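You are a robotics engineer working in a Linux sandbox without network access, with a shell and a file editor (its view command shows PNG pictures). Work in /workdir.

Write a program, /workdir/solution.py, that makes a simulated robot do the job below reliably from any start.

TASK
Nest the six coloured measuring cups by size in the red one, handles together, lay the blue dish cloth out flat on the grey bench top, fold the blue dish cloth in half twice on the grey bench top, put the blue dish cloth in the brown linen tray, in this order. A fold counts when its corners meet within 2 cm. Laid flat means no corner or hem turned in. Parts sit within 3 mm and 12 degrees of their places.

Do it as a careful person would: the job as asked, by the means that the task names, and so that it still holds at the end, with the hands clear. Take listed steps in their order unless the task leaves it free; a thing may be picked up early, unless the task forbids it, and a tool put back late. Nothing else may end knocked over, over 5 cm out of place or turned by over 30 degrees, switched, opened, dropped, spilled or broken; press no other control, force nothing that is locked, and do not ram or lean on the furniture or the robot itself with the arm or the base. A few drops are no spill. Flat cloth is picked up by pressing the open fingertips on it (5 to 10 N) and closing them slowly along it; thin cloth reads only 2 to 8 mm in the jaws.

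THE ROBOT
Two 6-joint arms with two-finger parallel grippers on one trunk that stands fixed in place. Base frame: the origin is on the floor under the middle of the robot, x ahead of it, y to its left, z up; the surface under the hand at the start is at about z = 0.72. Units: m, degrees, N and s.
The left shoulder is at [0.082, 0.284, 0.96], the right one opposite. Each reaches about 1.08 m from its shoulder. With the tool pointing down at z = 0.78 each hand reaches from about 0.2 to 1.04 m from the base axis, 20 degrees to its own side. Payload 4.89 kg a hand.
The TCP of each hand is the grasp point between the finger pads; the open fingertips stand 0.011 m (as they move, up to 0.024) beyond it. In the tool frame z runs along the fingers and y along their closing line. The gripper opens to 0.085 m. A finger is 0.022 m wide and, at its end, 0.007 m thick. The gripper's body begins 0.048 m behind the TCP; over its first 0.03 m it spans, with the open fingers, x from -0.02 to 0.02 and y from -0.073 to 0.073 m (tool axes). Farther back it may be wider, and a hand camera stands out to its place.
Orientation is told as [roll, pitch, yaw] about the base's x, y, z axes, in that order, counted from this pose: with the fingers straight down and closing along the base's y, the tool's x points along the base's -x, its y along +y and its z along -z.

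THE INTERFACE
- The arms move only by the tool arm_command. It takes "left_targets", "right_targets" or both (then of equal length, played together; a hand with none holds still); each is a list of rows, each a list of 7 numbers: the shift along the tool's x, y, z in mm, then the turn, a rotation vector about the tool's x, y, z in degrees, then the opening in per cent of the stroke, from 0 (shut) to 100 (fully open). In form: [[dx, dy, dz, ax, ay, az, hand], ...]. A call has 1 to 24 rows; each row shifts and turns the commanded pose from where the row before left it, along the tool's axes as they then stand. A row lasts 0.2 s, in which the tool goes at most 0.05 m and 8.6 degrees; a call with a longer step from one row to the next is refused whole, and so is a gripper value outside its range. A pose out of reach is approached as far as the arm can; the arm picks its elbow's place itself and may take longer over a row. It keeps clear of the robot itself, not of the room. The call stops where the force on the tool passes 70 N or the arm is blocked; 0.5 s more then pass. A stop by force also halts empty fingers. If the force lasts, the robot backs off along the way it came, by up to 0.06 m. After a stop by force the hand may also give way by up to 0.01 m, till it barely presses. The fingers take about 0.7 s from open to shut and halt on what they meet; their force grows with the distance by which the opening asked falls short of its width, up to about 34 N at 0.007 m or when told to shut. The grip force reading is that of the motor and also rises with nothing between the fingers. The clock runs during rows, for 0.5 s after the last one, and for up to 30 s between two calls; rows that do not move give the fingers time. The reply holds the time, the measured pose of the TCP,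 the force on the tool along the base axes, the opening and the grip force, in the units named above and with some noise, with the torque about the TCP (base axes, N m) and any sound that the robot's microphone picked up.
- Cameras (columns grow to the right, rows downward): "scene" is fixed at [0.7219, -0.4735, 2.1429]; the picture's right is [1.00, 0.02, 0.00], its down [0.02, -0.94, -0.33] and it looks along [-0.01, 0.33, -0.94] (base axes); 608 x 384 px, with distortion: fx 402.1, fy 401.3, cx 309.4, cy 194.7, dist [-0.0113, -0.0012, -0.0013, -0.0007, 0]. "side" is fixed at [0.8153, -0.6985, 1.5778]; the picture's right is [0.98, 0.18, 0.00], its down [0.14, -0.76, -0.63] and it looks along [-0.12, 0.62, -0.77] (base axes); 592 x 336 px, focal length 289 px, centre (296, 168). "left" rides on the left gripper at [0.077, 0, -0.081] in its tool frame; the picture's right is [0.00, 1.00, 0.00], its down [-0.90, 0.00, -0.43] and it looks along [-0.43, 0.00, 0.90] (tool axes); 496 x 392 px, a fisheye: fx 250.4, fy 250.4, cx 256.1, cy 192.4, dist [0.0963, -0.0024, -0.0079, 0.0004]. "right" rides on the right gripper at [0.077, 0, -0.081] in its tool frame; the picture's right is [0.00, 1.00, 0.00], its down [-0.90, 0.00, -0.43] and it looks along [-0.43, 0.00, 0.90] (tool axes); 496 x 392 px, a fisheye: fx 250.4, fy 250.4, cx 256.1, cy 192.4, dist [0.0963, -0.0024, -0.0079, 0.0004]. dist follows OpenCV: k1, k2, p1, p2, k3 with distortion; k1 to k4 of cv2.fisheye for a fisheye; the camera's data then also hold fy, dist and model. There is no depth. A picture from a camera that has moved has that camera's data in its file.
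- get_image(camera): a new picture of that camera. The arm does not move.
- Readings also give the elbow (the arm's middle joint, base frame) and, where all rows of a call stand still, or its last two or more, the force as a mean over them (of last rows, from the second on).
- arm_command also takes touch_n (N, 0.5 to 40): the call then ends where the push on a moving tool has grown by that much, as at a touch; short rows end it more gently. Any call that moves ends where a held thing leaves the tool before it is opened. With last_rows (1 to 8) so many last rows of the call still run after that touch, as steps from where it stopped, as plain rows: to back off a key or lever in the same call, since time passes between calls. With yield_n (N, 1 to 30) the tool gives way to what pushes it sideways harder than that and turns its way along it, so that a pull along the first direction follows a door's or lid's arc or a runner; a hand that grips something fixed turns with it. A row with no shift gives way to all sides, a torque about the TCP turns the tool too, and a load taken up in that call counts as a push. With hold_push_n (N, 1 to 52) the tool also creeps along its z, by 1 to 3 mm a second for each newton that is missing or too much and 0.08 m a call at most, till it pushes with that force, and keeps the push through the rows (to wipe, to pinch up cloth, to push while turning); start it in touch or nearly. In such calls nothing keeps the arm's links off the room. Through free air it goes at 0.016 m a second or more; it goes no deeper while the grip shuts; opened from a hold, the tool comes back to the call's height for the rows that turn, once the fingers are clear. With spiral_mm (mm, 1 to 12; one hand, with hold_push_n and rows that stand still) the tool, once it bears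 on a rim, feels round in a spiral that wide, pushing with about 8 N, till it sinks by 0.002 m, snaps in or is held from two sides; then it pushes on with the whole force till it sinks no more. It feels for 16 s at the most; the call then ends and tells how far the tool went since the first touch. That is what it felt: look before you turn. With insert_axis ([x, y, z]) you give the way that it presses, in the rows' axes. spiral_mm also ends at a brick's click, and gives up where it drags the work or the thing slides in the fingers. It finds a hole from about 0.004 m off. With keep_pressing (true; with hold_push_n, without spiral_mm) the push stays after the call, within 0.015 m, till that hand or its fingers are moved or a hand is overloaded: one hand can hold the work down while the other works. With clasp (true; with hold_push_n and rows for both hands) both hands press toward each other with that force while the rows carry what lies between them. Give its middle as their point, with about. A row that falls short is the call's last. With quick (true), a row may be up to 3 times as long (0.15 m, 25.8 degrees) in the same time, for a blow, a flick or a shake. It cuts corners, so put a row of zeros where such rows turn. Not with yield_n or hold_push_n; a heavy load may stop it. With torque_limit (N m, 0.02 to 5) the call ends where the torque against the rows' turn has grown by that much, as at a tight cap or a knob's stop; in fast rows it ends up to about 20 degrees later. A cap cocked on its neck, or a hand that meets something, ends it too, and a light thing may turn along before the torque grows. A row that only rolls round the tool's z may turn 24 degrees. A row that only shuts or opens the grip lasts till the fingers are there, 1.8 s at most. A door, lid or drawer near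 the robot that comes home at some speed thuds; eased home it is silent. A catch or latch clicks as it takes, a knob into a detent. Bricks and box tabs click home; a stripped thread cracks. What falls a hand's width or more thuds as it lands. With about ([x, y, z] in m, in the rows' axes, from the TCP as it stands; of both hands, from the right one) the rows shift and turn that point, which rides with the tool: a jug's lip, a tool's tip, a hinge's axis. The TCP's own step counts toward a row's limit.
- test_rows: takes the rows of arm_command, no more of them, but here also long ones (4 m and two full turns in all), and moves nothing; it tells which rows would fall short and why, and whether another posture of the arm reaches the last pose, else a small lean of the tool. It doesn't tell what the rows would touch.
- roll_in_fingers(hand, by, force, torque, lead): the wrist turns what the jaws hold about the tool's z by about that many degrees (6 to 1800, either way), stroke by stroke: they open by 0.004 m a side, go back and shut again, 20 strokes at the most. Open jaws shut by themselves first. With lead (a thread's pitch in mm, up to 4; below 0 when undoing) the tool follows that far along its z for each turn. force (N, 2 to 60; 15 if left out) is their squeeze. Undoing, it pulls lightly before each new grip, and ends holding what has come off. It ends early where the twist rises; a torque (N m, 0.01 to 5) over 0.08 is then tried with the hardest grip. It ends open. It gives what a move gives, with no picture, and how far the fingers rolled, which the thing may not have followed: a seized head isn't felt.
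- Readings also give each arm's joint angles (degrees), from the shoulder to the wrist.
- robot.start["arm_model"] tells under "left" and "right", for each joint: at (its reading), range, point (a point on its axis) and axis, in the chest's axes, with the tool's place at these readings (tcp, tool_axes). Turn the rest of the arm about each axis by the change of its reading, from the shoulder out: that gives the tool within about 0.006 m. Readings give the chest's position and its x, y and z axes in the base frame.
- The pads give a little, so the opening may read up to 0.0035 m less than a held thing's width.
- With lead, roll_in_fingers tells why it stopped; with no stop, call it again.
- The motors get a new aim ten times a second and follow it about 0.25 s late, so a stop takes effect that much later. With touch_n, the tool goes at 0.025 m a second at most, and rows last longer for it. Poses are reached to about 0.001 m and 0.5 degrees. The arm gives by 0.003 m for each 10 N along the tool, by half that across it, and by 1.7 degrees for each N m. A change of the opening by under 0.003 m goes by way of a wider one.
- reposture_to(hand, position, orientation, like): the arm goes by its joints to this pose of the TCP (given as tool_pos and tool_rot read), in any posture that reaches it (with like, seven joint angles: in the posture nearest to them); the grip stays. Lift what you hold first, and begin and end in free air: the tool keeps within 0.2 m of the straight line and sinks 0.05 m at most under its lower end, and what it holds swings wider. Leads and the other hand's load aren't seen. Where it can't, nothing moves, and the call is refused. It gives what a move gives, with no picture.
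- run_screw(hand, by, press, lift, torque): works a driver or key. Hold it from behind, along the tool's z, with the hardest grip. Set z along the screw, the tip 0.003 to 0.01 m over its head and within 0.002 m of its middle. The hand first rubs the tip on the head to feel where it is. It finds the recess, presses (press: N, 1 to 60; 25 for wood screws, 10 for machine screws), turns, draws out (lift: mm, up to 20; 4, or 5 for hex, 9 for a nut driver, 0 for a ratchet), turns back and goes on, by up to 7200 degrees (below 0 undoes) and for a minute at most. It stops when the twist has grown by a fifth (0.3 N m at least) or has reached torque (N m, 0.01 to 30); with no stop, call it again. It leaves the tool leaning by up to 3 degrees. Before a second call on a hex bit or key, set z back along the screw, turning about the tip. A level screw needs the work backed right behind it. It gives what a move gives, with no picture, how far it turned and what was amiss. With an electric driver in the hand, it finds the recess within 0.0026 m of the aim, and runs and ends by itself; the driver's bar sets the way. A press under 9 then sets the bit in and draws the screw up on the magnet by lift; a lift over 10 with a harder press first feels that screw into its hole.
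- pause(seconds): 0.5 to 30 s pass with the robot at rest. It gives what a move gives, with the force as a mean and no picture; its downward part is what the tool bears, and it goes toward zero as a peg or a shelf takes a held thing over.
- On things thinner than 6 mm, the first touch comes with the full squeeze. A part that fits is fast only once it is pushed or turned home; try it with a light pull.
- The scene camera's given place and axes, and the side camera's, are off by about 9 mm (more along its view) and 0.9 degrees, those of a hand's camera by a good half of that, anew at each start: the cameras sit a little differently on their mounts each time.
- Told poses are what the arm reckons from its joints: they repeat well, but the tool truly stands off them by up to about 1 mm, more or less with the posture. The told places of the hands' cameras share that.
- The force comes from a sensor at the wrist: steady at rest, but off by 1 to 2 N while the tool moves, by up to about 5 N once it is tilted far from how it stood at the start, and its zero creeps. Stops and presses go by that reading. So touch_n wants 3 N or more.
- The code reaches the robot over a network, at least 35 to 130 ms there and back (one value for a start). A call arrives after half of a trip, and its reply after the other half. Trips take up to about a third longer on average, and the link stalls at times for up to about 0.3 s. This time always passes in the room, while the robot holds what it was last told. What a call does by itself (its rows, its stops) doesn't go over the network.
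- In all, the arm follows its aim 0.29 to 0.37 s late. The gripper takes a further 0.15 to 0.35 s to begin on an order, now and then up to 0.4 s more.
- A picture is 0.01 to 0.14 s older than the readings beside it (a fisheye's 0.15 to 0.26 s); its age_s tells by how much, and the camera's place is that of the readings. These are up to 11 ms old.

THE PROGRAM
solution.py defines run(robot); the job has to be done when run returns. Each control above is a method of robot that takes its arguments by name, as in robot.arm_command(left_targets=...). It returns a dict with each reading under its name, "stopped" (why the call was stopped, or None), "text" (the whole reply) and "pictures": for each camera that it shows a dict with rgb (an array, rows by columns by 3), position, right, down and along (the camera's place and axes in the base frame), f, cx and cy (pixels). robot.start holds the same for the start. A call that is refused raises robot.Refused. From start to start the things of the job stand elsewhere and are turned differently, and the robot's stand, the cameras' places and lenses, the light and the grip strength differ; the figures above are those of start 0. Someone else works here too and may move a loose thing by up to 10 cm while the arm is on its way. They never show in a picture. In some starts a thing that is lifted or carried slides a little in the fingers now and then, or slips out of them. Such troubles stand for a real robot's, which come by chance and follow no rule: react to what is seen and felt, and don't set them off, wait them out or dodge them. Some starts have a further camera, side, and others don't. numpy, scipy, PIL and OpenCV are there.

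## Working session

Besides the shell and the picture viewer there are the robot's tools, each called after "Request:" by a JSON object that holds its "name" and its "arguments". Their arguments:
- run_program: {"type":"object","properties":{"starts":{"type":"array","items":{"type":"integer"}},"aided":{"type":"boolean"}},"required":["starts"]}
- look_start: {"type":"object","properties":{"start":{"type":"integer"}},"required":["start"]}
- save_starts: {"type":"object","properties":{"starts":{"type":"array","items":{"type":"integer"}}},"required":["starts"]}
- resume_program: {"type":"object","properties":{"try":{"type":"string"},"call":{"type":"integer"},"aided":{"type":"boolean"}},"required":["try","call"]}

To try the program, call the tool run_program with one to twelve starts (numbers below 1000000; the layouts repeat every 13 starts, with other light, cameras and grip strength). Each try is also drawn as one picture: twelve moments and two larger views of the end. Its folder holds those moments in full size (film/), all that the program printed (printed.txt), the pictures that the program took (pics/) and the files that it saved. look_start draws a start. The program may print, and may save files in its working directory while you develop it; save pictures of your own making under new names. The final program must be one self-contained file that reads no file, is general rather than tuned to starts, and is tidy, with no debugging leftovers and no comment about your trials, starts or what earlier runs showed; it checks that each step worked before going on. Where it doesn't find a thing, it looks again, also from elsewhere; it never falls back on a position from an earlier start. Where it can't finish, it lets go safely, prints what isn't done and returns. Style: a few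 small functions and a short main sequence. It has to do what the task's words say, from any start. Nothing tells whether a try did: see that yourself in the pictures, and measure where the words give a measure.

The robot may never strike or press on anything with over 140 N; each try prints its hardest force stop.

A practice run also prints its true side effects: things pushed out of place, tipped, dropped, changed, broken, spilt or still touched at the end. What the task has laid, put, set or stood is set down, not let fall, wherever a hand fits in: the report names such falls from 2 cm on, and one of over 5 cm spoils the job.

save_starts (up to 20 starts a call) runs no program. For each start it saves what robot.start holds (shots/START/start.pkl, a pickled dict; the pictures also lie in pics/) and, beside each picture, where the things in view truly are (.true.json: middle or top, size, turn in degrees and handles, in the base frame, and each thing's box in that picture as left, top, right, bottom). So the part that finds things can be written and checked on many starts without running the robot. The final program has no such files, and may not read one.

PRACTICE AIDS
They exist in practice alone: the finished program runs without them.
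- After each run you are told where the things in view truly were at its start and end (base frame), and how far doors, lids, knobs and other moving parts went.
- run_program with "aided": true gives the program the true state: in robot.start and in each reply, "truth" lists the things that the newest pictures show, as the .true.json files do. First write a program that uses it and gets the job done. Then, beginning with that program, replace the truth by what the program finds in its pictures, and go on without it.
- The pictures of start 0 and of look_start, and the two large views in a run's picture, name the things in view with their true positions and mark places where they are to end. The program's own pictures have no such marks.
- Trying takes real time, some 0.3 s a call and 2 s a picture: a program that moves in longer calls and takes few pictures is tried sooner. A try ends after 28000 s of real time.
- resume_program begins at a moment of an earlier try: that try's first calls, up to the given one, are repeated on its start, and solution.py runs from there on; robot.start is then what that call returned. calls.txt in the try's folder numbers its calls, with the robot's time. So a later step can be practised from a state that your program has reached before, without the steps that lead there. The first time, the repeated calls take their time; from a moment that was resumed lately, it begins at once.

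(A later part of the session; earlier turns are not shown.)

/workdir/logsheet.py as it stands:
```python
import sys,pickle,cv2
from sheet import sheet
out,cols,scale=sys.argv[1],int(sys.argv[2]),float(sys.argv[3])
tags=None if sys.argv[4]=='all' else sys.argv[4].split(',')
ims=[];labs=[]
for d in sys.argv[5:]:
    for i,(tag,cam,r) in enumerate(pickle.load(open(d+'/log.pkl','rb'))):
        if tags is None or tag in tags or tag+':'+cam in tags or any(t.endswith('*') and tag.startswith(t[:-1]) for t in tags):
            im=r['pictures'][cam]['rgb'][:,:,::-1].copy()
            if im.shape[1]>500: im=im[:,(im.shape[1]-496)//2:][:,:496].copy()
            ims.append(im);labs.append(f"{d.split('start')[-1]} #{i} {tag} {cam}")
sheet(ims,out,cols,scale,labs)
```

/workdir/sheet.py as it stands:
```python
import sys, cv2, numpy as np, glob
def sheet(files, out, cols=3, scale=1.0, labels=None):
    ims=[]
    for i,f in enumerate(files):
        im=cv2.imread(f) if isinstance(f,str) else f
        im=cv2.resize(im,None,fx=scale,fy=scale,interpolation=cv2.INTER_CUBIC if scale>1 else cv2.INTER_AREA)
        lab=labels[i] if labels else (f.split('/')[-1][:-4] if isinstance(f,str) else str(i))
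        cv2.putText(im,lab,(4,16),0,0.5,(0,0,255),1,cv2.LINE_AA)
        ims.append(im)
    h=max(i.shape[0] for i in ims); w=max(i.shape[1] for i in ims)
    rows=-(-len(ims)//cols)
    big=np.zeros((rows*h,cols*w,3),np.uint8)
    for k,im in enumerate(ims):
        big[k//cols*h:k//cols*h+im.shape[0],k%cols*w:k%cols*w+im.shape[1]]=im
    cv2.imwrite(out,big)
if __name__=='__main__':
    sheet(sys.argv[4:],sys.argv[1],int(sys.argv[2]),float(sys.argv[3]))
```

Request:
{"name": "run_program", "arguments": {"starts": [0,1,2,3,6,7,8,9,11,12], "aided": true}}

```text
start 0: the program ran to its end; ended at 126 s after 49 calls; force stops 0; side effects: none; picture: runs/005_start0/film.png
truly, at the start (base frame, m): orange nesting cup middle [0.797, 0.457, 0.748], turned 177.0 degrees; yellow nesting cup middle [0.599, 0.431, 0.758], turned -48.0 degrees; green nesting cup middle [0.904, 0.325, 0.76], turned 19.0 degrees; blue nesting cup middle [0.723, 0.336, 0.76], turned -90.0 degrees; purple nesting cup middle [0.671, 0.255, 0.76], turned 90.0 degrees; blue dish cloth middle [0.705, -0.099, 0.743], its own corners [[0.649, -0.088, 0.721], [0.642, -0.199, 0.721], [0.696, -0.16, 0.721], [0.766, 0.028, 0.721]], 22% lying open; grey bench top top [0.889, -0.04, 0.72], turned -90.0 degrees; linen tray top [0.818, -0.374, 0.725], turned -75.0 degrees; drying board middle [0.744, 0.295, 0.726], turned -90.0 degrees; red nesting cup middle [0.775, 0.245, 0.76], turned 90.0 degrees; brown linen tray middle [0.818, -0.374, 0.735], turned -75.0 degrees
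truly, at the end (base frame, m): orange nesting cup middle [0.797, 0.457, 0.748], turned 177.0 degrees; yellow nesting cup middle [0.599, 0.431, 0.758], turned -48.0 degrees; green nesting cup middle [0.904, 0.325, 0.76], turned 19.0 degrees; blue nesting cup middle [0.723, 0.336, 0.76], turned -90.0 degrees; purple nesting cup middle [0.671, 0.255, 0.76], turned 90.0 degrees; blue dish cloth middle [0.63, -0.07, 0.73], its own corners [[0.805, -0.052, 0.721], [0.683, -0.031, 0.723], [0.614, -0.115, 0.745], [0.618, -0.08, 0.73]], 33% lying open; grey bench top top [0.889, -0.04, 0.72], turned -90.0 degrees; linen tray top [0.818, -0.374, 0.725], turned -75.0 degrees; brown linen tray middle [0.818, -0.374, 0.735], turned -75.0 degrees; red nesting cup middle [0.775, 0.245, 0.76], turned 90.0 degrees
truly, parts that move: door lever turns from 0 (shut) to 40 (open) degrees: -0 at the start, -0 to -0 on the way, -0 at the end
real 281 0.33

start 1: the program crashed; ended at 109 s after 39 calls; force stops 0; side effects: striped cloth is still touched; picture: runs/005_start1/film.png
truly, at the start (base frame, m): orange nesting cup middle [0.764, 0.463, 0.75], turned 46.0 degrees; yellow nesting cup middle [0.519, 0.34, 0.76], turned -90.0 degrees; green nesting cup middle [0.827, 0.186, 0.76], turned -31.0 degrees; blue nesting cup middle [0.623, 0.336, 0.76], turned -90.0 degrees; purple nesting cup middle [0.571, 0.255, 0.76], turned 90.0 degrees; blue dish cloth middle [0.612, -0.096, 0.741], its own corners [[0.55, -0.092, 0.721], [0.564, -0.186, 0.721], [0.636, -0.17, 0.721], [0.697, 0.012, 0.721]], 22% lying open; grey bench top top [0.789, -0.04, 0.72], turned -90.0 degrees; linen tray top [0.718, -0.419, 0.725], turned -90.0 degrees; brown linen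 tray middle [0.718, -0.419, 0.735], turned -90.0 degrees; red nesting cup middle [0.675, 0.245, 0.76], turned 90.0 degrees; drying board middle [0.644, 0.295, 0.726], turned -90.0 degrees
truly, at the end (base frame, m): orange nesting cup middle [0.764, 0.463, 0.75], turned 46.0 degrees; yellow nesting cup middle [0.519, 0.34, 0.76], turned -90.0 degrees; green nesting cup middle [0.827, 0.186, 0.76], turned -31.0 degrees; blue nesting cup middle [0.623, 0.336, 0.76], turned -90.0 degrees; purple nesting cup middle [0.571, 0.255, 0.76], turned 90.0 degrees; blue dish cloth middle [0.614, -0.058, 0.726], its own corners [[0.551, 0.115, 0.721], [0.471, -0.147, 0.734], [0.706, -0.243, 0.721], [0.763, 0.022, 0.748]], 84% lying open; grey bench top top [0.789, -0.04, 0.72], turned -90.0 degrees; linen tray top [0.718, -0.419, 0.725], turned -90.0 degrees; brown linen tray middle [0.718, -0.419, 0.735], turned -90.0 degrees; red nesting cup middle [0.675, 0.245, 0.76], turned 90.0 degrees; drying board middle [0.644, 0.295, 0.726], turned -90.0 degrees
Traceback (most recent call last):
  File "solution.py", line 311, in run
    both_lay(arms, x0, yc, 0.24, 'two')
    ~~~~~~~~^^^^^^^^^^^^^^^^^^^^^^^^^^^
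  File "solution.py", line 244, in both_lay
    f0 = (np.array(arms.now['right_mean force']) - arms.now['left_mean force'])[1]
                   ~~~~~~~~^^^^^^^^^^^^^^^^^^^^
KeyError: 'right_mean force'

start 2: the program ran to its end; ended at 131 s after 53 calls; force stops 0; side effects: none; picture: runs/005_start2/film.png
truly, at the start (base frame, m): orange nesting cup middle [0.727, 0.442, 0.76], turned -90.0 degrees; yellow nesting cup middle [0.491, 0.374, 0.76], turned -71.0 degrees; green nesting cup middle [0.808, 0.251, 0.748], turned 16.0 degrees; blue nesting cup middle [0.623, 0.436, 0.76], turned -90.0 degrees; purple nesting cup middle [0.522, 0.221, 0.748], turned -130.0 degrees; blue dish cloth middle [0.646, -0.014, 0.74], its own corners [[0.592, -0.044, 0.721], [0.643, -0.118, 0.721], [0.68, -0.081, 0.721], [0.668, 0.14, 0.721]], 23% lying open; grey bench top top [0.789, 0.06, 0.72], turned -90.0 degrees; linen tray top [0.749, -0.273, 0.725], turned -67.0 degrees; red nesting cup middle [0.675, 0.345, 0.76], turned 90.0 degrees; brown linen tray middle [0.749, -0.273, 0.735], turned -67.0 degrees; drying board middle [0.644, 0.395, 0.726], turned -90.0 degrees
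truly, at the end (base frame, m): orange nesting cup middle [0.727, 0.442, 0.76], turned -90.0 degrees; yellow nesting cup middle [0.491, 0.374, 0.76], turned -71.0 degrees; green nesting cup middle [0.808, 0.251, 0.748], turned 16.0 degrees; blue nesting cup middle [0.623, 0.436, 0.76], turned -90.0 degrees; purple nesting cup middle [0.513, 0.236, 0.748], turned -169.0 degrees; blue dish cloth middle [0.58, 0.078, 0.726], its own corners [[0.699, 0.177, 0.721], [0.748, -0.05, 0.721], [0.493, -0.093, 0.726], [0.491, 0.198, 0.734]], 63% lying open; grey bench top top [0.789, 0.06, 0.72], turned -90.0 degrees; linen tray top [0.749, -0.273, 0.725], turned -67.0 degrees; brown linen tray middle [0.749, -0.273, 0.735], turned -67.0 degrees; red nesting cup middle [0.675, 0.345, 0.76], turned 90.0 degrees
real 259 0.63

start 3: the program ran to its end; ended at 133 s after 49 calls; force stops 0; side effects: none; picture: runs/005_start3/film.png
truly, at the start (base frame, m): orange nesting cup middle [0.777, 0.392, 0.76], turned -90.0 degrees; yellow nesting cup middle [0.557, 0.446, 0.76], turned 18.0 degrees; green nesting cup middle [0.87, 0.181, 0.748], turned -15.0 degrees; blue nesting cup middle [0.673, 0.386, 0.76], turned -90.0 degrees; purple nesting cup middle [0.605, 0.278, 0.76], turned 2.0 degrees; blue dish cloth middle [0.627, -0.032, 0.74], its own corners [[0.583, -0.053, 0.721], [0.633, -0.136, 0.721], [0.658, -0.094, 0.722], [0.652, 0.131, 0.723]], 24% lying open; grey bench top top [0.839, 0.01, 0.72], turned -90.0 degrees; linen tray top [0.717, -0.298, 0.725], turned -85.0 degrees; red nesting cup middle [0.725, 0.295, 0.76], turned 90.0 degrees; drying board middle [0.694, 0.345, 0.726], turned -90.0 degrees; brown linen tray middle [0.717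, -0.298, 0.735], turned -85.0 degrees
truly, at the end (base frame, m): orange nesting cup middle [0.777, 0.392, 0.76], turned -90.0 degrees; yellow nesting cup middle [0.557, 0.446, 0.76], turned 18.0 degrees; green nesting cup middle [0.87, 0.181, 0.748], turned -15.0 degrees; blue nesting cup middle [0.673, 0.386, 0.76], turned -90.0 degrees; purple nesting cup middle [0.605, 0.278, 0.76], turned 2.0 degrees; blue dish cloth middle [0.533, 0.033, 0.732], its own corners [[0.609, 0.088, 0.737], [0.536, 0.102, 0.726], [0.55, -0.098, 0.748], [0.518, 0.092, 0.722]], 23% lying open; grey bench top top [0.839, 0.01, 0.72], turned -90.0 degrees; linen tray top [0.717, -0.298, 0.725], turned -85.0 degrees; brown linen tray middle [0.717, -0.298, 0.735], turned -85.0 degrees; red nesting cup middle [0.725, 0.295, 0.76], turned 90.0 degrees
real 287 0.23

start 6: the program ran to its end; ended at 104 s after 41 calls; force stops 0; side effects: none; picture: runs/005_start6/film.png
truly, at the start (base frame, m): orange nesting cup middle [0.682, 0.491, 0.76], turned 75.0 degrees; yellow nesting cup middle [0.459, 0.408, 0.76], turned -128.0 degrees; green nesting cup middle [0.78, 0.254, 0.76], turned 40.0 degrees; blue nesting cup middle [0.573, 0.386, 0.76], turned -90.0 degrees; purple nesting cup middle [0.506, 0.228, 0.76], turned -131.0 degrees; blue dish cloth middle [0.64, -0.016, 0.744], its own corners [[0.579, -0.019, 0.721], [0.61, -0.12, 0.721], [0.645, -0.099, 0.721], [0.682, 0.144, 0.725]], 22% lying open; grey bench top top [0.739, 0.01, 0.72], turned -90.0 degrees; linen tray top [0.591, -0.346, 0.725], turned -65.0 degrees; red nesting cup middle [0.625, 0.295, 0.76], turned 90.0 degrees; drying board middle [0.594, 0.345, 0.726], turned -90.0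 degrees; brown linen tray middle [0.591, -0.346, 0.735], turned -65.0 degrees
truly, at the end (base frame, m): orange nesting cup middle [0.682, 0.491, 0.76], turned 75.0 degrees; yellow nesting cup middle [0.459, 0.408, 0.76], turned -128.0 degrees; green nesting cup middle [0.78, 0.254, 0.76], turned 40.0 degrees; blue nesting cup middle [0.573, 0.386, 0.76], turned -90.0 degrees; purple nesting cup middle [0.506, 0.228, 0.76], turned -131.0 degrees; blue dish cloth middle [0.586, -0.03, 0.731], its own corners [[0.671, 0.006, 0.721], [0.783, -0.052, 0.742], [0.619, -0.029, 0.721], [0.443, -0.039, 0.729]], 41% lying open; grey bench top top [0.739, 0.01, 0.72], turned -90.0 degrees; linen tray top [0.591, -0.346, 0.725], turned -65.0 degrees; brown linen tray middle [0.591, -0.346, 0.735], turned -65.0 degrees; red nesting cup middle [0.625, 0.295, 0.76], turned 90.0 degrees
real 199 0.41

start 7: the program ran to its end; ended at 91 s after 37 calls; force stops 0; side effects: none; picture: runs/005_start7/film.png
truly, at the start (base frame, m): orange nesting cup middle [0.677, 0.392, 0.76], turned -90.0 degrees; yellow nesting cup middle [0.452, 0.46, 0.76], turned 100.0 degrees; green nesting cup middle [0.812, 0.194, 0.738], turned -33.0 degrees; blue nesting cup middle [0.573, 0.386, 0.76], turned -90.0 degrees; purple nesting cup middle [0.515, 0.234, 0.748], turned 96.0 degrees; blue dish cloth middle [0.659, -0.074, 0.746], its own corners [[0.61, -0.081, 0.721], [0.637, -0.179, 0.721], [0.691, -0.15, 0.721], [0.715, 0.044, 0.721]], 20% lying open; grey bench top top [0.739, 0.01, 0.72], turned -90.0 degrees; linen tray top [0.712, -0.358, 0.725], turned -105.0 degrees; red nesting cup middle [0.625, 0.295, 0.76], turned 90.0 degrees; drying board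 middle [0.594, 0.345, 0.726], turned -90.0 degrees; brown linen tray middle [0.712, -0.358, 0.735], turned -105.0 degrees
truly, at the end (base frame, m): orange nesting cup middle [0.677, 0.392, 0.76], turned -90.0 degrees; yellow nesting cup middle [0.452, 0.46, 0.76], turned 100.0 degrees; green nesting cup middle [0.812, 0.194, 0.738], turned -33.0 degrees; blue nesting cup middle [0.573, 0.386, 0.76], turned -90.0 degrees; purple nesting cup middle [0.515, 0.233, 0.748], turned 96.0 degrees; blue dish cloth middle [0.539, 0.017, 0.725], its own corners [[0.627, 0.216, 0.724], [0.435, 0.085, 0.728], [0.467, -0.161, 0.721], [0.71, -0.085, 0.721]], 75% lying open; grey bench top top [0.739, 0.01, 0.72], turned -90.0 degrees; linen tray top [0.712, -0.358, 0.725], turned -105.0 degrees; brown linen tray middle [0.712, -0.358, 0.735], turned -105.0 degrees; red nesting cup middle [0.625, 0.295, 0.76], turned 90.0 degrees
real 178 0.75

start 8: the program ran to its end; ended at 134 s after 50 calls; force stops 0; side effects: none; picture: runs/005_start8/film.png
truly, at the start (base frame, m): orange nesting cup middle [0.727, 0.342, 0.76], turned -90.0 degrees; yellow nesting cup middle [0.509, 0.376, 0.76], turned -108.0 degrees; green nesting cup middle [0.874, 0.315, 0.748], turned -17.0 degrees; blue nesting cup middle [0.623, 0.336, 0.76], turned -90.0 degrees; purple nesting cup middle [0.552, 0.186, 0.76], turned 148.0 degrees; blue dish cloth middle [0.712, -0.09, 0.744], its own corners [[0.659, -0.12, 0.721], [0.708, -0.211, 0.721], [0.734, -0.145, 0.721], [0.715, 0.06, 0.721]], 23% lying open; grey bench top top [0.789, -0.04, 0.72], turned -90.0 degrees; linen tray top [0.728, -0.39, 0.725], turned -75.0 degrees; drying board middle [0.644, 0.295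, 0.726], turned -90.0 degrees; red nesting cup middle [0.675, 0.245, 0.76], turned 90.0 degrees; brown linen tray middle [0.728, -0.39, 0.735], turned -75.0 degrees
truly, at the end (base frame, m): orange nesting cup middle [0.727, 0.342, 0.76], turned -90.0 degrees; yellow nesting cup middle [0.509, 0.376, 0.76], turned -108.0 degrees; green nesting cup middle [0.874, 0.315, 0.748], turned -17.0 degrees; blue nesting cup middle [0.623, 0.336, 0.76], turned -90.0 degrees; purple nesting cup middle [0.552, 0.186, 0.76], turned 148.0 degrees; blue dish cloth middle [0.548, -0.07, 0.725], its own corners [[0.493, 0.101, 0.721], [0.442, -0.194, 0.721], [0.651, -0.258, 0.729], [0.706, 0.07, 0.721]], 68% lying open; grey bench top top [0.789, -0.04, 0.72], turned -90.0 degrees; linen tray top [0.728, -0.39, 0.725], turned -75.0 degrees; brown linen tray middle [0.728, -0.39, 0.735], turned -75.0 degrees; red nesting cup middle [0.675, 0.245, 0.76], turned 90.0 degrees
real 263 0.68

start 9: the program crashed; ended at 90 s after 31 calls; force stops 1, the hardest at 83 N; side effects: striped cloth is still touched; picture: runs/005_start9/film.png
truly, at the start (base frame, m): orange nesting cup middle [0.761, 0.472, 0.75], turned 44.0 degrees; yellow nesting cup middle [0.505, 0.433, 0.76], turned 84.0 degrees; green nesting cup middle [0.873, 0.241, 0.748], turned 22.0 degrees; blue nesting cup middle [0.623, 0.336, 0.76], turned -90.0 degrees; purple nesting cup middle [0.53, 0.255, 0.76], turned 104.0 degrees; blue dish cloth middle [0.726, -0.073, 0.745], its own corners [[0.673, -0.088, 0.721], [0.732, -0.165, 0.721], [0.756, -0.129, 0.721], [0.743, 0.065, 0.721]], 21% lying open; grey bench top top [0.789, -0.04, 0.72], turned -90.0 degrees; linen tray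 top [0.648, -0.357, 0.725], turned -79.0 degrees; drying board middle [0.644, 0.295, 0.726], turned -90.0 degrees; red nesting cup middle [0.675, 0.245, 0.76], turned 90.0 degrees; brown linen tray middle [0.648, -0.357, 0.735], turned -79.0 degrees
truly, at the end (base frame, m): orange nesting cup middle [0.761, 0.472, 0.75], turned 44.0 degrees; yellow nesting cup middle [0.505, 0.433, 0.76], turned 84.0 degrees; green nesting cup middle [0.873, 0.241, 0.748], turned 22.0 degrees; blue nesting cup middle [0.623, 0.336, 0.76], turned -90.0 degrees; purple nesting cup middle [0.53, 0.255, 0.76], turned 104.0 degrees; blue dish cloth middle [0.699, -0.051, 0.832], its own corners [[0.711, 0.007, 0.722], [0.668, -0.072, 0.722], [0.626, -0.1, 0.969], [0.737, -0.059, 0.891]], 11% lying open; grey bench top top [0.789, -0.04, 0.72], turned -90.0 degrees; linen tray top [0.648, -0.357, 0.725], turned -79.0 degrees; red nesting cup middle [0.675, 0.245, 0.76], turned 90.0 degrees; brown linen tray middle [0.648, -0.357, 0.735], turned -79.0 degrees; drying board middle [0.644, 0.295, 0.726], turned -90.0 degrees
Traceback (most recent call last):
  File "solution.py", line 296, in run
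    both_lay(arms, x0, yc, 0.21, 'one')
    ~~~~~~~~^^^^^^^^^^^^^^^^^^^^^^^^^^^
  File "solution.py", line 244, in both_lay
    f0 = (np.array(arms.now['right_mean force']) - arms.now['left_mean force'])[1]
                   ~~~~~~~~^^^^^^^^^^^^^^^^^^^^
KeyError: 'right_mean force'

start 11: the program ran to its end; ended at 139 s after 59 calls; force stops 0; side effects: none; picture: runs/005_start11/film.png
truly, at the start (base frame, m): orange nesting cup middle [0.85, 0.443, 0.756], turned -9.0 degrees; yellow nesting cup middle [0.588, 0.375, 0.76], turned 86.0 degrees; green nesting cup middle [0.863, 0.166, 0.76], turned -91.0 degrees; blue nesting cup middle [0.716, 0.415, 0.76], turned 83.0 degrees; purple nesting cup middle [0.624, 0.184, 0.76], turned -179.0 degrees; blue dish cloth middle [0.716, -0.066, 0.742], its own corners [[0.662, -0.059, 0.721], [0.678, -0.152, 0.721], [0.703, -0.136, 0.722], [0.819, 0.02, 0.721]], 22% lying open; grey bench top top [0.889, -0.04, 0.72], turned -90.0 degrees; linen tray top [0.87, -0.423, 0.725], turned -121.0 degrees; drying board middle [0.744, 0.295, 0.726], turned -90.0 degrees; red nesting cup middle [0.775, 0.245, 0.76], turned 90.0 degrees
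truly, at the end (base frame, m): orange nesting cup middle [0.85, 0.443, 0.756], turned -9.0 degrees; yellow nesting cup middle [0.588, 0.375, 0.76], turned 86.0 degrees; green nesting cup middle [0.863, 0.166, 0.76], turned -91.0 degrees; blue nesting cup middle [0.716, 0.415, 0.76], turned 83.0 degrees; purple nesting cup middle [0.624, 0.184, 0.76], turned -179.0 degrees; blue dish cloth middle [0.638, -0.082, 0.732], its own corners [[0.625, -0.117, 0.739], [0.584, -0.075, 0.721], [0.747, -0.086, 0.721], [0.661, 0.004, 0.727]], 27% lying open; grey bench top top [0.889, -0.04, 0.72], turned -90.0 degrees; linen tray top [0.87, -0.423, 0.725], turned -121.0 degrees; red nesting cup middle [0.775, 0.245, 0.76], turned 90.0 degrees
real 240 0.27

start 12: the program crashed; ended at 68 s after 28 calls; force stops 0; side effects: striped cloth is still touched; picture: runs/005_start12/film.png
truly, at the start (base frame, m): orange nesting cup middle [0.727, 0.342, 0.76], turned -90.0 degrees; yellow nesting cup middle [0.491, 0.425, 0.76], turned 95.0 degrees; green nesting cup middle [0.876, 0.231, 0.738], turned -14.0 degrees; blue nesting cup middle [0.623, 0.336, 0.76], turned -90.0 degrees; purple nesting cup middle [0.511, 0.265, 0.76], turned 161.0 degrees; blue dish cloth middle [0.609, -0.072, 0.744], its own corners [[0.556, -0.075, 0.721], [0.601, -0.155, 0.721], [0.615, -0.127, 0.721], [0.649, 0.063, 0.721]], 22% lying open; grey bench top top [0.789, -0.04, 0.72], turned -90.0 degrees; linen tray top [0.727, -0.394, 0.725], turned -124.0 degrees; drying board middle [0.644, 0.295, 0.726], turned -90.0 degrees; red nesting cup middle [0.675, 0.245, 0.76], turned 90.0 degrees; brown linen tray middle [0.727, -0.394, 0.735], turned -124.0 degrees
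truly, at the end (base frame, m): orange nesting cup middle [0.727, 0.342, 0.76], turned -90.0 degrees; yellow nesting cup middle [0.491, 0.425, 0.76], turned 95.0 degrees; green nesting cup middle [0.876, 0.231, 0.738], turned -14.0 degrees; blue nesting cup middle [0.623, 0.336, 0.76], turned -90.0 degrees; purple nesting cup middle [0.511, 0.265, 0.76], turned 161.0 degrees; blue dish cloth middle [0.672, -0.117, 0.807], its own corners [[0.68, -0.127, 0.724], [0.679, -0.124, 0.945], [0.608, -0.114, 0.721], [0.765, -0.096, 0.721]], 19% lying open; grey bench top top [0.789, -0.04, 0.72], turned -90.0 degrees; linen tray top [0.727, -0.394, 0.725], turned -124.0 degrees; red nesting cup middle [0.675, 0.245, 0.76], turned 90.0 degrees; brown linen tray middle [0.727, -0.394, 0.735], turned -124.0 degrees; drying board middle [0.644, 0.295, 0.726], turned -90.0 degrees
Traceback (most recent call last):
  File "solution.py", line 296, in run
    both_lay(arms, x0, yc, 0.21, 'one')
    ~~~~~~~~^^^^^^^^^^^^^^^^^^^^^^^^^^^
  File "solution.py", line 244, in both_lay
    f0 = (np.array(arms.now['right_mean force']) - arms.now['left_mean force'])[1]
                   ~~~~~~~~^^^^^^^^^^^^^^^^^^^^
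KeyError: 'right_mean force'
```

```bash
cd /workdir; for d in runs/005*; do echo "== $d"; grep -v -E "^span|room" $d/out.txt | sed -E 's/\(\[\[.*\]\], /(/' | cut -c1-200 | tr '\n' ';' | cut -c1-1500; echo; done
```

```text
== runs/005_start0
x0 0.544 yc -0.0559;pic 2 heap left 5.8 (0.22, 0.794);exposure [np.float64(0.38), np.float64(0.31), np.float64(0.39), np.float64(0.14)];pinch right 0.0087 [0.7636, 0.0013, 0.7467] [0.7, -1.4, 6.8] 3.8 None;held 3 d [-0.1248, -0.9922, 0.0] grip yaw -7.1669 hang yaw -90.0;pic 3 hang side 21.0 (0.13, 1.191);pic 4 kite left 29.8 (0.5, 0.796);sides {0: np.float64(0.37), 2: np.float64(0.91)} 0.2149;pinch left 0.0015 [0.6957, -0.0589, 0.7459] [-1.5, -1.3, 8.0] 3.8 None;pic 5 onehang side 45.2 (0.3, 1.084);pic 6 lay1 left 54.6 (0.48, 0.751);exposure [1, np.float64(0.11), np.float64(0.06), 1];pinch right 0.0081 [0.6492, 0.0498, 0.7478] [1.5, -0.4, 6.5] 8.7 None;held 1 d [0.7216, -0.6923, 0.0] grip yaw 46.1867 hang yaw 0.0;pic 7 hang side 73.8 (0.12, 1.182);pic 8 kite left 81.8 (0.26, 0.787);sides {2: np.float64(0.68), 0: np.float64(0.69)} 0.0816;!!SHORT left 82.9 [0.55, 0.36, 1.0] [0.7455, -0.0354, 1.0524] None time_s: 82.9|left_tool_pos: [0.7455, -0.0354, 1.0524]|left_tool_rot: [0.2, 7.7, -0.1]|left_force: [0.4, -0.5, 0.3]|left_torque: [0.07;pic 9 again left 88.6 (0.2, 0.781);exposure [np.float64(0.75), np.float64(0.88), np.float64(0.44), np.float64(0.84)];pinch right 0.0072 [0.6409, -0.0715, 0.7485] [-0.8, -0.7, 7.1] 8.7 None;held 2 d [-0.9814, -0.192, 0.0] grip yaw -78.9304 hang yaw -90.0;pic 10 hang side 107.0 (0.09, 1.195);pic 11 kite left 114.9 (0.39, 0.801);sides {3: np.float64(0.98), 1: np.float64(0.74)} 0.1033;pic 12 again left 125.6 (0.33, 0.761);

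== runs/005_start1
x0 0.444 yc -0.0908;pic 2 heap left 5.7 (0.22, 0.794);exposure [np.float64(0.47), np.float64(0.29), np.float64(0.17), np.float64(0.4)];pinch right 0.0057 [0.6904, -0.0118, 0.7471] [0.9, -0.7, 6.2] 8.5 None;held 3 d [-0.2885, -0.9575, 0.0] grip yaw -16.7699 hang yaw 0.0;pic 3 hang side 24.4 (0.13, 1.19);pic 4 kite left 32.6 (0.34, 0.797);sides {0: np.float64(0.07), 2: np.float64(0.75)} 0.0944;pic 5 again left 42.4 (0.33, 0.759);exposure [np.float64(0.09), np.float64(0.23), np.float64(0.72), np.float64(0.83)];pinch right 0.0024 [0.7193, -0.1606, 0.7455] [0.0, -0.3, 7.7] 4.0 None;held 1 d [-0.9918, 0.1278, 0.0] grip yaw 82.6554 hang yaw 0.0;pic 6 hang side 56.8 (0.14, 1.185);pic 7 kite left 65.0 (0.4, 0.796);sides {2: np.float64(0.25), 0: np.float64(0.13)} 0.1101;pinch left 0.0024 [0.5726, -0.0623, 0.7477] [1.6, -1.4, 7.4] 3.2 None;!!SHORT right 75.9 [0.86, -0.1957, 1.08] [0.8578, -0.1827, 1.0793] None time_s: 75.9|left_tool_pos: [0.8585, 0.0034, 1.0772]|left_tool_rot: [-7.8, -12.5, 1.3]|left_force: [3.8, -27.5, -0.9]|left_mean ;pic 8 onehang side 77.4 (0.14, 1.072);!!SHORT left 81.9 [0.484, 0.0036, 0.752] [0.4869, 0.0175, 0.757] None time_s: 81.9|left_tool_pos: [0.4869, 0.0175, 0.757]|left_tool_rot: [-0.3, -0.4, 0.2]|left_force: [5.4, -34.7, 0.6]|left_torque: [-;!!SHORT left 86.1 [0.484, 0.0036, 0.85] [0.4777, 0.0207, 0.8443] None time_s: 86.1|left_tool_pos: [0.4777, 0.0207, 0.8443]|left_tool_rot: [-1.4, -0.8, 0.6]|left_force: [0.1, -0.1, -0.9]|left_torque: [;!!SHORT right 86.1

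== runs/005_start11
x0 0.544 yc -0.0723;pic 2 heap left 6.0 (0.22, 0.782);exposure [np.float64(0.62), np.float64(0.44), np.float64(0.28), np.float64(0.41)];pinch right 0.0044 [0.7983, 0.0074, 0.7466] [0.1, -1.0, 6.4] 5.0 None;held 3 d [-0.8461, -0.5331, 0.0] grip yaw -57.7847 hang yaw -90.0;pic 3 hang side 21.7 (0.14, 1.193);pic 4 kite left 30.0 (0.32, 0.798);sides {0: np.float64(0.38), 2: np.float64(0.85)} 0.1307;pic 5 again left 40.1 (0.26, 0.765);exposure [np.float64(0.36), np.float64(0.26), np.float64(0.99), np.float64(0.96)];pinch right 0.0064 [0.6782, -0.0689, 0.7491] [-0.2, -1.1, 7.5] 8.9 None;held 1 d [-0.9997, 0.0242, 0.0] grip yaw 88.6112 hang yaw 90.0;!!SHORT right 56.6 [0.84, -0.0723, 1.19] [0.6799, -0.0696, 0.809] stopped in row 4 (right hand): the held thing left the tool; the commanded pose is now the measured one time_s: 56.6|left_tool_pos: [0;pic 6 hang side 56.6 (0.27, 0.762);!!SHORT right 62.3 [0.43, -0.1023, 0.79] [0.6539, -0.0847, 0.9737] None time_s: 62.3|left_tool_pos: [0.5488, 0.3601, 1.001]|left_tool_rot: [0.2, 0.3, 0.4]|left_force: [0.6, -0.7, 0.0]|left_torque: [0.;pic 7 kite left 65.6 (0.27, 0.762);sides {2: np.float64(0.79), 0: np.float64(0.3)} 0.1439;!!SHORT left 68.4 [0.69, -0.0363, 0.7478] [0.6959, -0.0389, 0.8407] None time_s: 68.4|left_tool_pos: [0.6959, -0.0389, 0.8407]|left_tool_rot: [-1.0, 0.3, -77.6]|left_force: [-0.2, -0.4, 0.3]|left_torq;pinch left 0.0404 [0.6966, -0.0384, 0.8397] [0.5, -0.3, 0.3] 0.9 None;pic 8 onehang side 88.5 (0.27, 0.762);pic 9 lay1 le

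== runs/005_start12
x0 0.444 yc -0.0569;pic 2 heap left 5.8 (0.22, 0.79);exposure [np.float64(0.74), np.float64(0.33), np.float64(0.5), np.float64(0.32)];pinch right 0.0072 [0.649, 0.0383, 0.7469] [1.5, 0.2, 7.5] 3.1 None;held 3 d [-0.0079, -1.0, 0.0] grip yaw -0.4533 hang yaw 90.0;pic 3 hang side 19.4 (0.12, 1.184);pic 4 kite left 27.5 (0.34, 0.79);sides {0: np.float64(0.88), 2: np.float64(0.47)} 0.1096;!!SHORT left 28.7 [0.55, 0.36, 1.0] [0.7454, -0.036, 1.0534] None time_s: 28.7|left_tool_pos: [0.7454, -0.036, 1.0534]|left_tool_rot: [-0.3, 7.7, 0.0]|left_force: [-0.2, 0.6, 0.7]|left_torque: [-0.07,;pic 5 again left 35.0 (0.35, 0.761);exposure [np.float64(0.89), np.float64(0.36), np.float64(0.51), np.float64(0.75)];pinch right 0.0036 [0.735, -0.0986, 0.7458] [1.1, -0.2, 7.6] 4.7 None;held 1 d [-0.9766, -0.2148, 0.0] grip yaw -77.5934 hang yaw 0.0;pic 6 hang side 49.9 (0.13, 1.182);pic 7 kite left 58.2 (0.37, 0.79);sides {2: np.float64(1.0), 0: np.float64(0.22)} 0.0967;pinch left 0.0008 [0.6342, -0.1251, 0.7476] [-1.1, 1.6, 7.2] 4.1 None;!!SHORT left 67.7 [0.86, 0.0481, 1.08] [0.7574, -0.0297, 0.9654] stopped in row 13 (left hand): the held thing left the tool; the commanded pose is now the measured one time_s: 67.7|left_tool_pos: [0.;!!SHORT right 67.7 [0.86, -0.1619, 1.08] [0.666, -0.1274, 0.9852] stopped in row 13 (left hand): the held thing left the tool; the commanded pose is now the measured one time_s: 67.7|left_tool_pos: [0;

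== runs/005_start2
x0 0.444 yc 0.0494;pic 2 heap left 5.6 (0.23, 0.779);exposure [np.float64(0.14), np.float64(0.43), np.float64(0.22), np.float64(0.22)];pinch right 0.008 [0.6705, 0.1148, 0.7468] [-1.4, -0.5, 8.0] 9.0 None;held 3 d [0.1024, -0.9947, 0.0] grip yaw 5.8772 hang yaw -90.0;pic 3 hang side 25.3 (0.13, 1.185);pic 4 kite left 32.9 (0.52, 0.79);sides {0: np.float64(0.61), 2: np.float64(0.1)} 0.2483;pic 5 again left 41.7 (0.52, 0.754);exposure [np.float64(0.55), np.float64(0.14), np.float64(0.1), np.float64(0.98)];pinch right 0.0023 [0.7326, 0.0732, 0.7456] [-0.5, 1.0, 5.4] 4.1 None;held 1 d [-0.9385, 0.3452, 0.0] grip yaw 69.8072 hang yaw -90.0;pic 6 hang side 58.2 (0.15, 1.18);pic 7 kite left 65.7 (0.55, 0.782);sides {2: np.float64(1.0), 0: np.float64(0.15)} 0.1027;pinch left 0.0061 [0.6837, -0.0608, 0.7478] [-0.7, 0.8, 6.2] 9.3 None;pic 8 onehang side 92.1 (0.13, 1.066);pic 9 lay1 left 103.5 (0.77, 0.747);pinch left 0.0021 [0.7072, 0.1209, 0.7463] [-0.3, 0.2, 6.7] 3.8 None;pinch right 0.0021 [0.692, -0.1366, 0.7455] [0.7, 4.1, 6.2] 3.5 None;pic 10 twohang side 119.2 (0.13, 1.068);pic 11 lay2 left 130.6 (0.63, 0.756);

== runs/005_start3
x0 0.494 yc -0.0007;pic 2 heap left 5.8 (0.24, 0.784);exposure [np.float64(0.6), np.float64(0.45), np.float64(0.4), np.float64(0.14)];pinch right 0.004 [0.6429, 0.1079, 0.7467] [-0.3, 1.0, 6.1] 3.3 None;held 3 d [-0.3997, -0.9167, 0.0] grip yaw -23.5565 hang yaw -90.0;pic 3 hang side 19.9 (0.13, 1.188);pic 4 kite left 27.8 (0.38, 0.794);sides {0: np.float64(0.22), 2: np.float64(0.33)} 0.1105;pinch left 0.0 [0.6875, -0.0826, 0.7449] [0.5, -0.6, 5.3] 4.1 None;pic 5 again left 43.9 (0.35, 0.765);exposure [np.float64(0.22), np.float64(0.36), np.float64(0.16), np.float64(1.0)];pinch right 0.0087 [0.7093, -0.0831, 0.7458] [0.1, 0.9,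 6.5] 4.9 None;held 0 d [-0.6502, 0.7598, 0.0] grip yaw 40.5565 hang yaw 90.0;pic 6 hang side 58.6 (0.11, 1.182);pic 7 kite left 66.4 (0.34, 0.786);sides {1: np.float64(0.58), 3: np.float64(0.56)} 0.11;pic 8 again left 76.2 (0.3, 0.763);exposure [np.float64(0.61), np.float64(0.57), np.float64(0.17), np.float64(0.52)];pinch right 0.0065 [0.8113, 0.0467, 0.7472] [-0.1, -0.6, 7.3] 8.7 None;held 2 d [0.051, -0.9987, 0.0] grip yaw 2.9238 hang yaw -90.0;pic 9 hang side 95.7 (0.12, 1.18);pic 10 kite left 103.6 (0.27, 0.783);sides {3: np.float64(1.0), 1: np.float64(0.41)} 0.0671;pinch left 0.0068 [0.6745, 0.0003, 0.7478] [-1.7, -1.4, 6.6] 9.7 None;pic 11 onehang side 121.6 (0.14, 1.077);pic 12 lay1 left 132.8 (0.23, 0.766);

== runs/005_start6
x0 0.394 yc -0.0112;pic 2 heap left 5.8 (0.22, 0.792);exposure [np.float64(0.22), np.float64(0.21), np.float64(0.36), np.float64(0.17)];pinch right 0.0029 [0.6912, 0.1204, 0.7451] [-0.9, -1.5, 7.5] 3.5 None;held 3 d [0.3506, -0.9365, 0.0] grip yaw 20.5267 hang yaw -90.0;pic 3 hang side 20.7 (0.13, 1.191);pic 4 kite left 28.7 (0.36, 0.795);sides {0: np.float64(0.34), 2: np.float64(0.83)} 0.0654;pic 5 again left 38.4 (0.37, 0.757);exposure [np.float64(0.29), np.float64(0.18), np.float64(0.86), np.float64(0.32)];pinch right 0.0023 [0.7576, -0.0273, 0.7447] [-1.4, -0.3, 6.0] 4.7 None;held 1 d [-0.9903, -0.1392, 0.0] grip yaw -81.9986 hang yaw 0.0;pic 6 hang side 53.3 (0.16, 1.185);pic 7 kite left 61.2 (0.43, 0.795);sides {2: np.float64(1.0), 0: np.float64(1.0)} 0.0285;pic 8 again left 70.4 (0.45, 0.755);exposure [np.float64(1.0), np.float64(0.09), np.float64(1.0), np.float64(0.15)];pinch right 0.0036 [0.7682, 0.0915, 0.7457] [-1.2, -1.0, 7.3] 4.5 None;held 3 d [-0.9044, -0.4266, 0.0] grip yaw -64.7485 hang yaw 0.0;pic 9 hang side 86.2 (0.14, 1.19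);pic 10 kite left 94.0 (0.42, 0.792);sides {0: np.float64(0.98), 2: np.float64(1.0)} 0.0655;pic 11 again left 103.4 (0.41, 0.764);

== runs/005_start7
x0 0.394 yc -0.0229;pic 2 heap left 6.2 (0.2, 0.79);exposure [np.float64(0.58), np.float64(0.5), np.float64(0.2), np.float64(0.24)];pinch right 0.0039 [0.7027, 0.0223, 0.747] [-1.9, -0.9, 6.0] 4.4 None;held 3 d [-0.5599, -0.8286, 0.0] grip yaw -34.0471 hang yaw -90.0;pic 3 hang side 21.3 (0.13, 1.184);pic 4 kite left 29.6 (0.42, 0.786);sides {0: np.float64(0.18), 2: np.float64(1.0)} 0.1405;pinch left 0.0023 [0.674, 0.0527, 0.7459] [-0.8, -0.6, 6.1] 4.0 None;pic 5 onehang side 47.3 (0.14, 1.081);pic 6 lay1 left 58.3 (0.98, 0.733);pinch left 0.0021 [0.6713, 0.0665, 0.7456] [-1.0, 1.0, 8.5] 8.6 None;pinch right 0.0021 [0.6814, -0.2092, 0.7458] [-1.1, 2.4, 7.1] 4.2 None;pic 7 twohang side 79.5 (0.18, 1.077);pic 8 lay2 left 90.4 (0.75, 0.757);

== runs/005_start8
x0 0.444 yc -0.0639;pic 2 heap left 6.4 (0.23, 0.789);exposure [np.float64(0.49), np.float64(0.25), np.float64(0.37), np.float64(0.19)];pinch right 0.0036 [0.726, 0.0349, 0.748] [1.2, -0.4, 5.9] 4.8 None;held 3 d [0.3482, -0.9374, 0.0] grip yaw 20.3797 hang yaw -90.0;pic 3 hang side 22.9 (0.13, 1.183);pic 4 kite left 31.2 (0.35, 0.786);sides {0: np.float64(0.16), 2: np.float64(0.64)} 0.1651;pinch left 0.0 [0.6503, 0.0083, 0.7468] [-1.4, 0.2, 7.0] 4.4 None;pic 5 again left 48.1 (0.35, 0.764);exposure [np.float64(0.17), np.float64(0.1), np.float64(0.74), np.float64(0.91)];pinch right 0.0 [0.6506, 0.0216, 0.7474] [0.8, -1.0, 6.7] 9.0 None;pic 6 again left 67.9 (0.37, 0.763);exposure [np.float64(0.18), np.float64(0.09), np.float64(0.69), np.float64(0.92)];pinch right 0.002 [0.713, -0.0687, 0.7476] [-0.4, 1.6, 7.8] 4.8 None;held 1 d [-0.9802, -0.1981, 0.0] grip yaw -78.5753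 hang yaw 90.0;pic 7 hang side 86.3 (0.14, 1.183);pic 8 kite left 94.6 (0.59, 0.788);sides {2: np.float64(1.0), 0: np.float64(0.34)} 0.1847;pinch left 0.0036 [0.6913, 0.0406, 0.7463] [-0.9, -1.2, 6.7] 9.6 None;pic 9 onehang side 123.5 (0.18, 1.081);pic 10 lay1 left 134.2 (0.68, 0.75);

== runs/005_start9
x0 0.444 yc -0.0503;pic 2 heap left 6.2 (0.21, 0.796);exposure [np.float64(0.07), np.float64(0.29), np.float64(0.07), np.float64(0.17)];pinch right 0.0033 [0.766, 0.0554, 0.7441] [-2.3, -0.7, 7.6] 8.8 None;held 3 d [0.9272, -0.3745, 0.0] grip yaw 68.0054 hang yaw -90.0;pic 3 hang side 28.6 (0.14, 1.195);pic 4 kite left 36.9 (0.36, 0.803);sides {0: np.float64(0.32), 2: np.float64(0.14)} 0.0944;pinch left 0.0 [0.5888, -0.0951, 0.7453] [0.5, 0.0, 7.8] 3.9 None;pic 5 again left 53.6 (0.38, 0.758);exposure [np.float64(0.33), np.float64(0.35), np.float64(0.19), np.float64(0.14)];pinch right 0.002 [0.5906, -0.0984, 0.7453] [-0.3, 1.0, 6.4] 4.4 None;held 2 d [-0.3583, 0.9336, 0.0] grip yaw 20.9944 hang yaw 90.0;pic 6 hang side 68.0 (0.1, 1.187);pic 7 kite left 76.4 (0.35, 0.792);sides {3: np.float64(0.14), 1: np.float64(0.79)} 0.1362;pinch left 0.0069 [0.5891, -0.1452, 0.7471] [-1.6, -0.5, 7.1] 7.7 None;!!SHORT left 90.1 [0.86, 0.0547, 1.08] [0.7194, -0.0509, 0.9352] stopped in row 12 (left hand): the force on the tool passed its limit at 83 N (the readings are from after the stop) (hand on the other;!!SHORT right 90.1 [0.86, -0.1553, 1.08] [0.6205, -0.0992, 0.9827] stopped in row 12 (left hand): the force on the tool passed its limit at 83 N (the readings are from after the stop) (hand on the oth;
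```

```bash
cd /workdir; python3 logsheet.py view/a.png 4 0.9 lay1,lay2 runs/005_start{7,2,1,8,0}; python3 logsheet.py view/b.png 5 0.7 room runs/005_start{7,0}; python3 logsheet.py view/c.png 5 0.75 kite runs/005_start{0,1,2,3,6,7,8,9}; grep -h span runs/005_start{7,2}/out.txt | tr '\n' ';'; grep -h "lay1" runs/005_start7/out.txt; grep -h -A12 onehang runs/005_start1/out.txt | grep -v SHORT | cut -c1-200
```

```text
span 0.2232 -0.43 1.27;span 0.2329 -0.43 0.88;span 0.2428 -0.43 0.6;span 0.2528 -0.43 3.43;span 0.2488 1.21 7.34;span 0.22 -0.31 0.29;span 0.23 -0.31 0.18;span 0.2407 -0.31 0.24;span 0.2504 -0.31 0.43;span 0.2609 -0.31 0.75;span 0.2693 -0.31 1.11;span 0.278 -0.31 7.04;span 0.2398 17.38 28.45;pic 6 lay1 left 58.3 ([[0.393, 0.127, 0.721], [0.691, 0.08, 0.722], [0.699, -0.225, 0.721], [0.372, -0.18, 0.726]], 0.98, 0.733)
pic 8 onehang side 77.4 ([[0.834, 0.022, 1.006], [0.875, -0.176, 1.04], [0.822, -0.227, 0.771], [0.916, 0.025, 0.746]], 0.14, 1.072)
pic 9 lay1 left 88.8 ([[0.531, 0.087, 0.722], [0.46, -0.157, 0.736], [0.698, -0.242, 0.721], [0.78, 0.032, 0.731]], 0.82, 0.752)
pinch left 0.0024 [0.7593, 0.0193, 0.7456] [0.0, -0.2, 7.3] 3.3 None
pinch right 0.0051 [0.6941, -0.2178, 0.7465] [0.3, 0.4, 7.6] 13.5 None
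```

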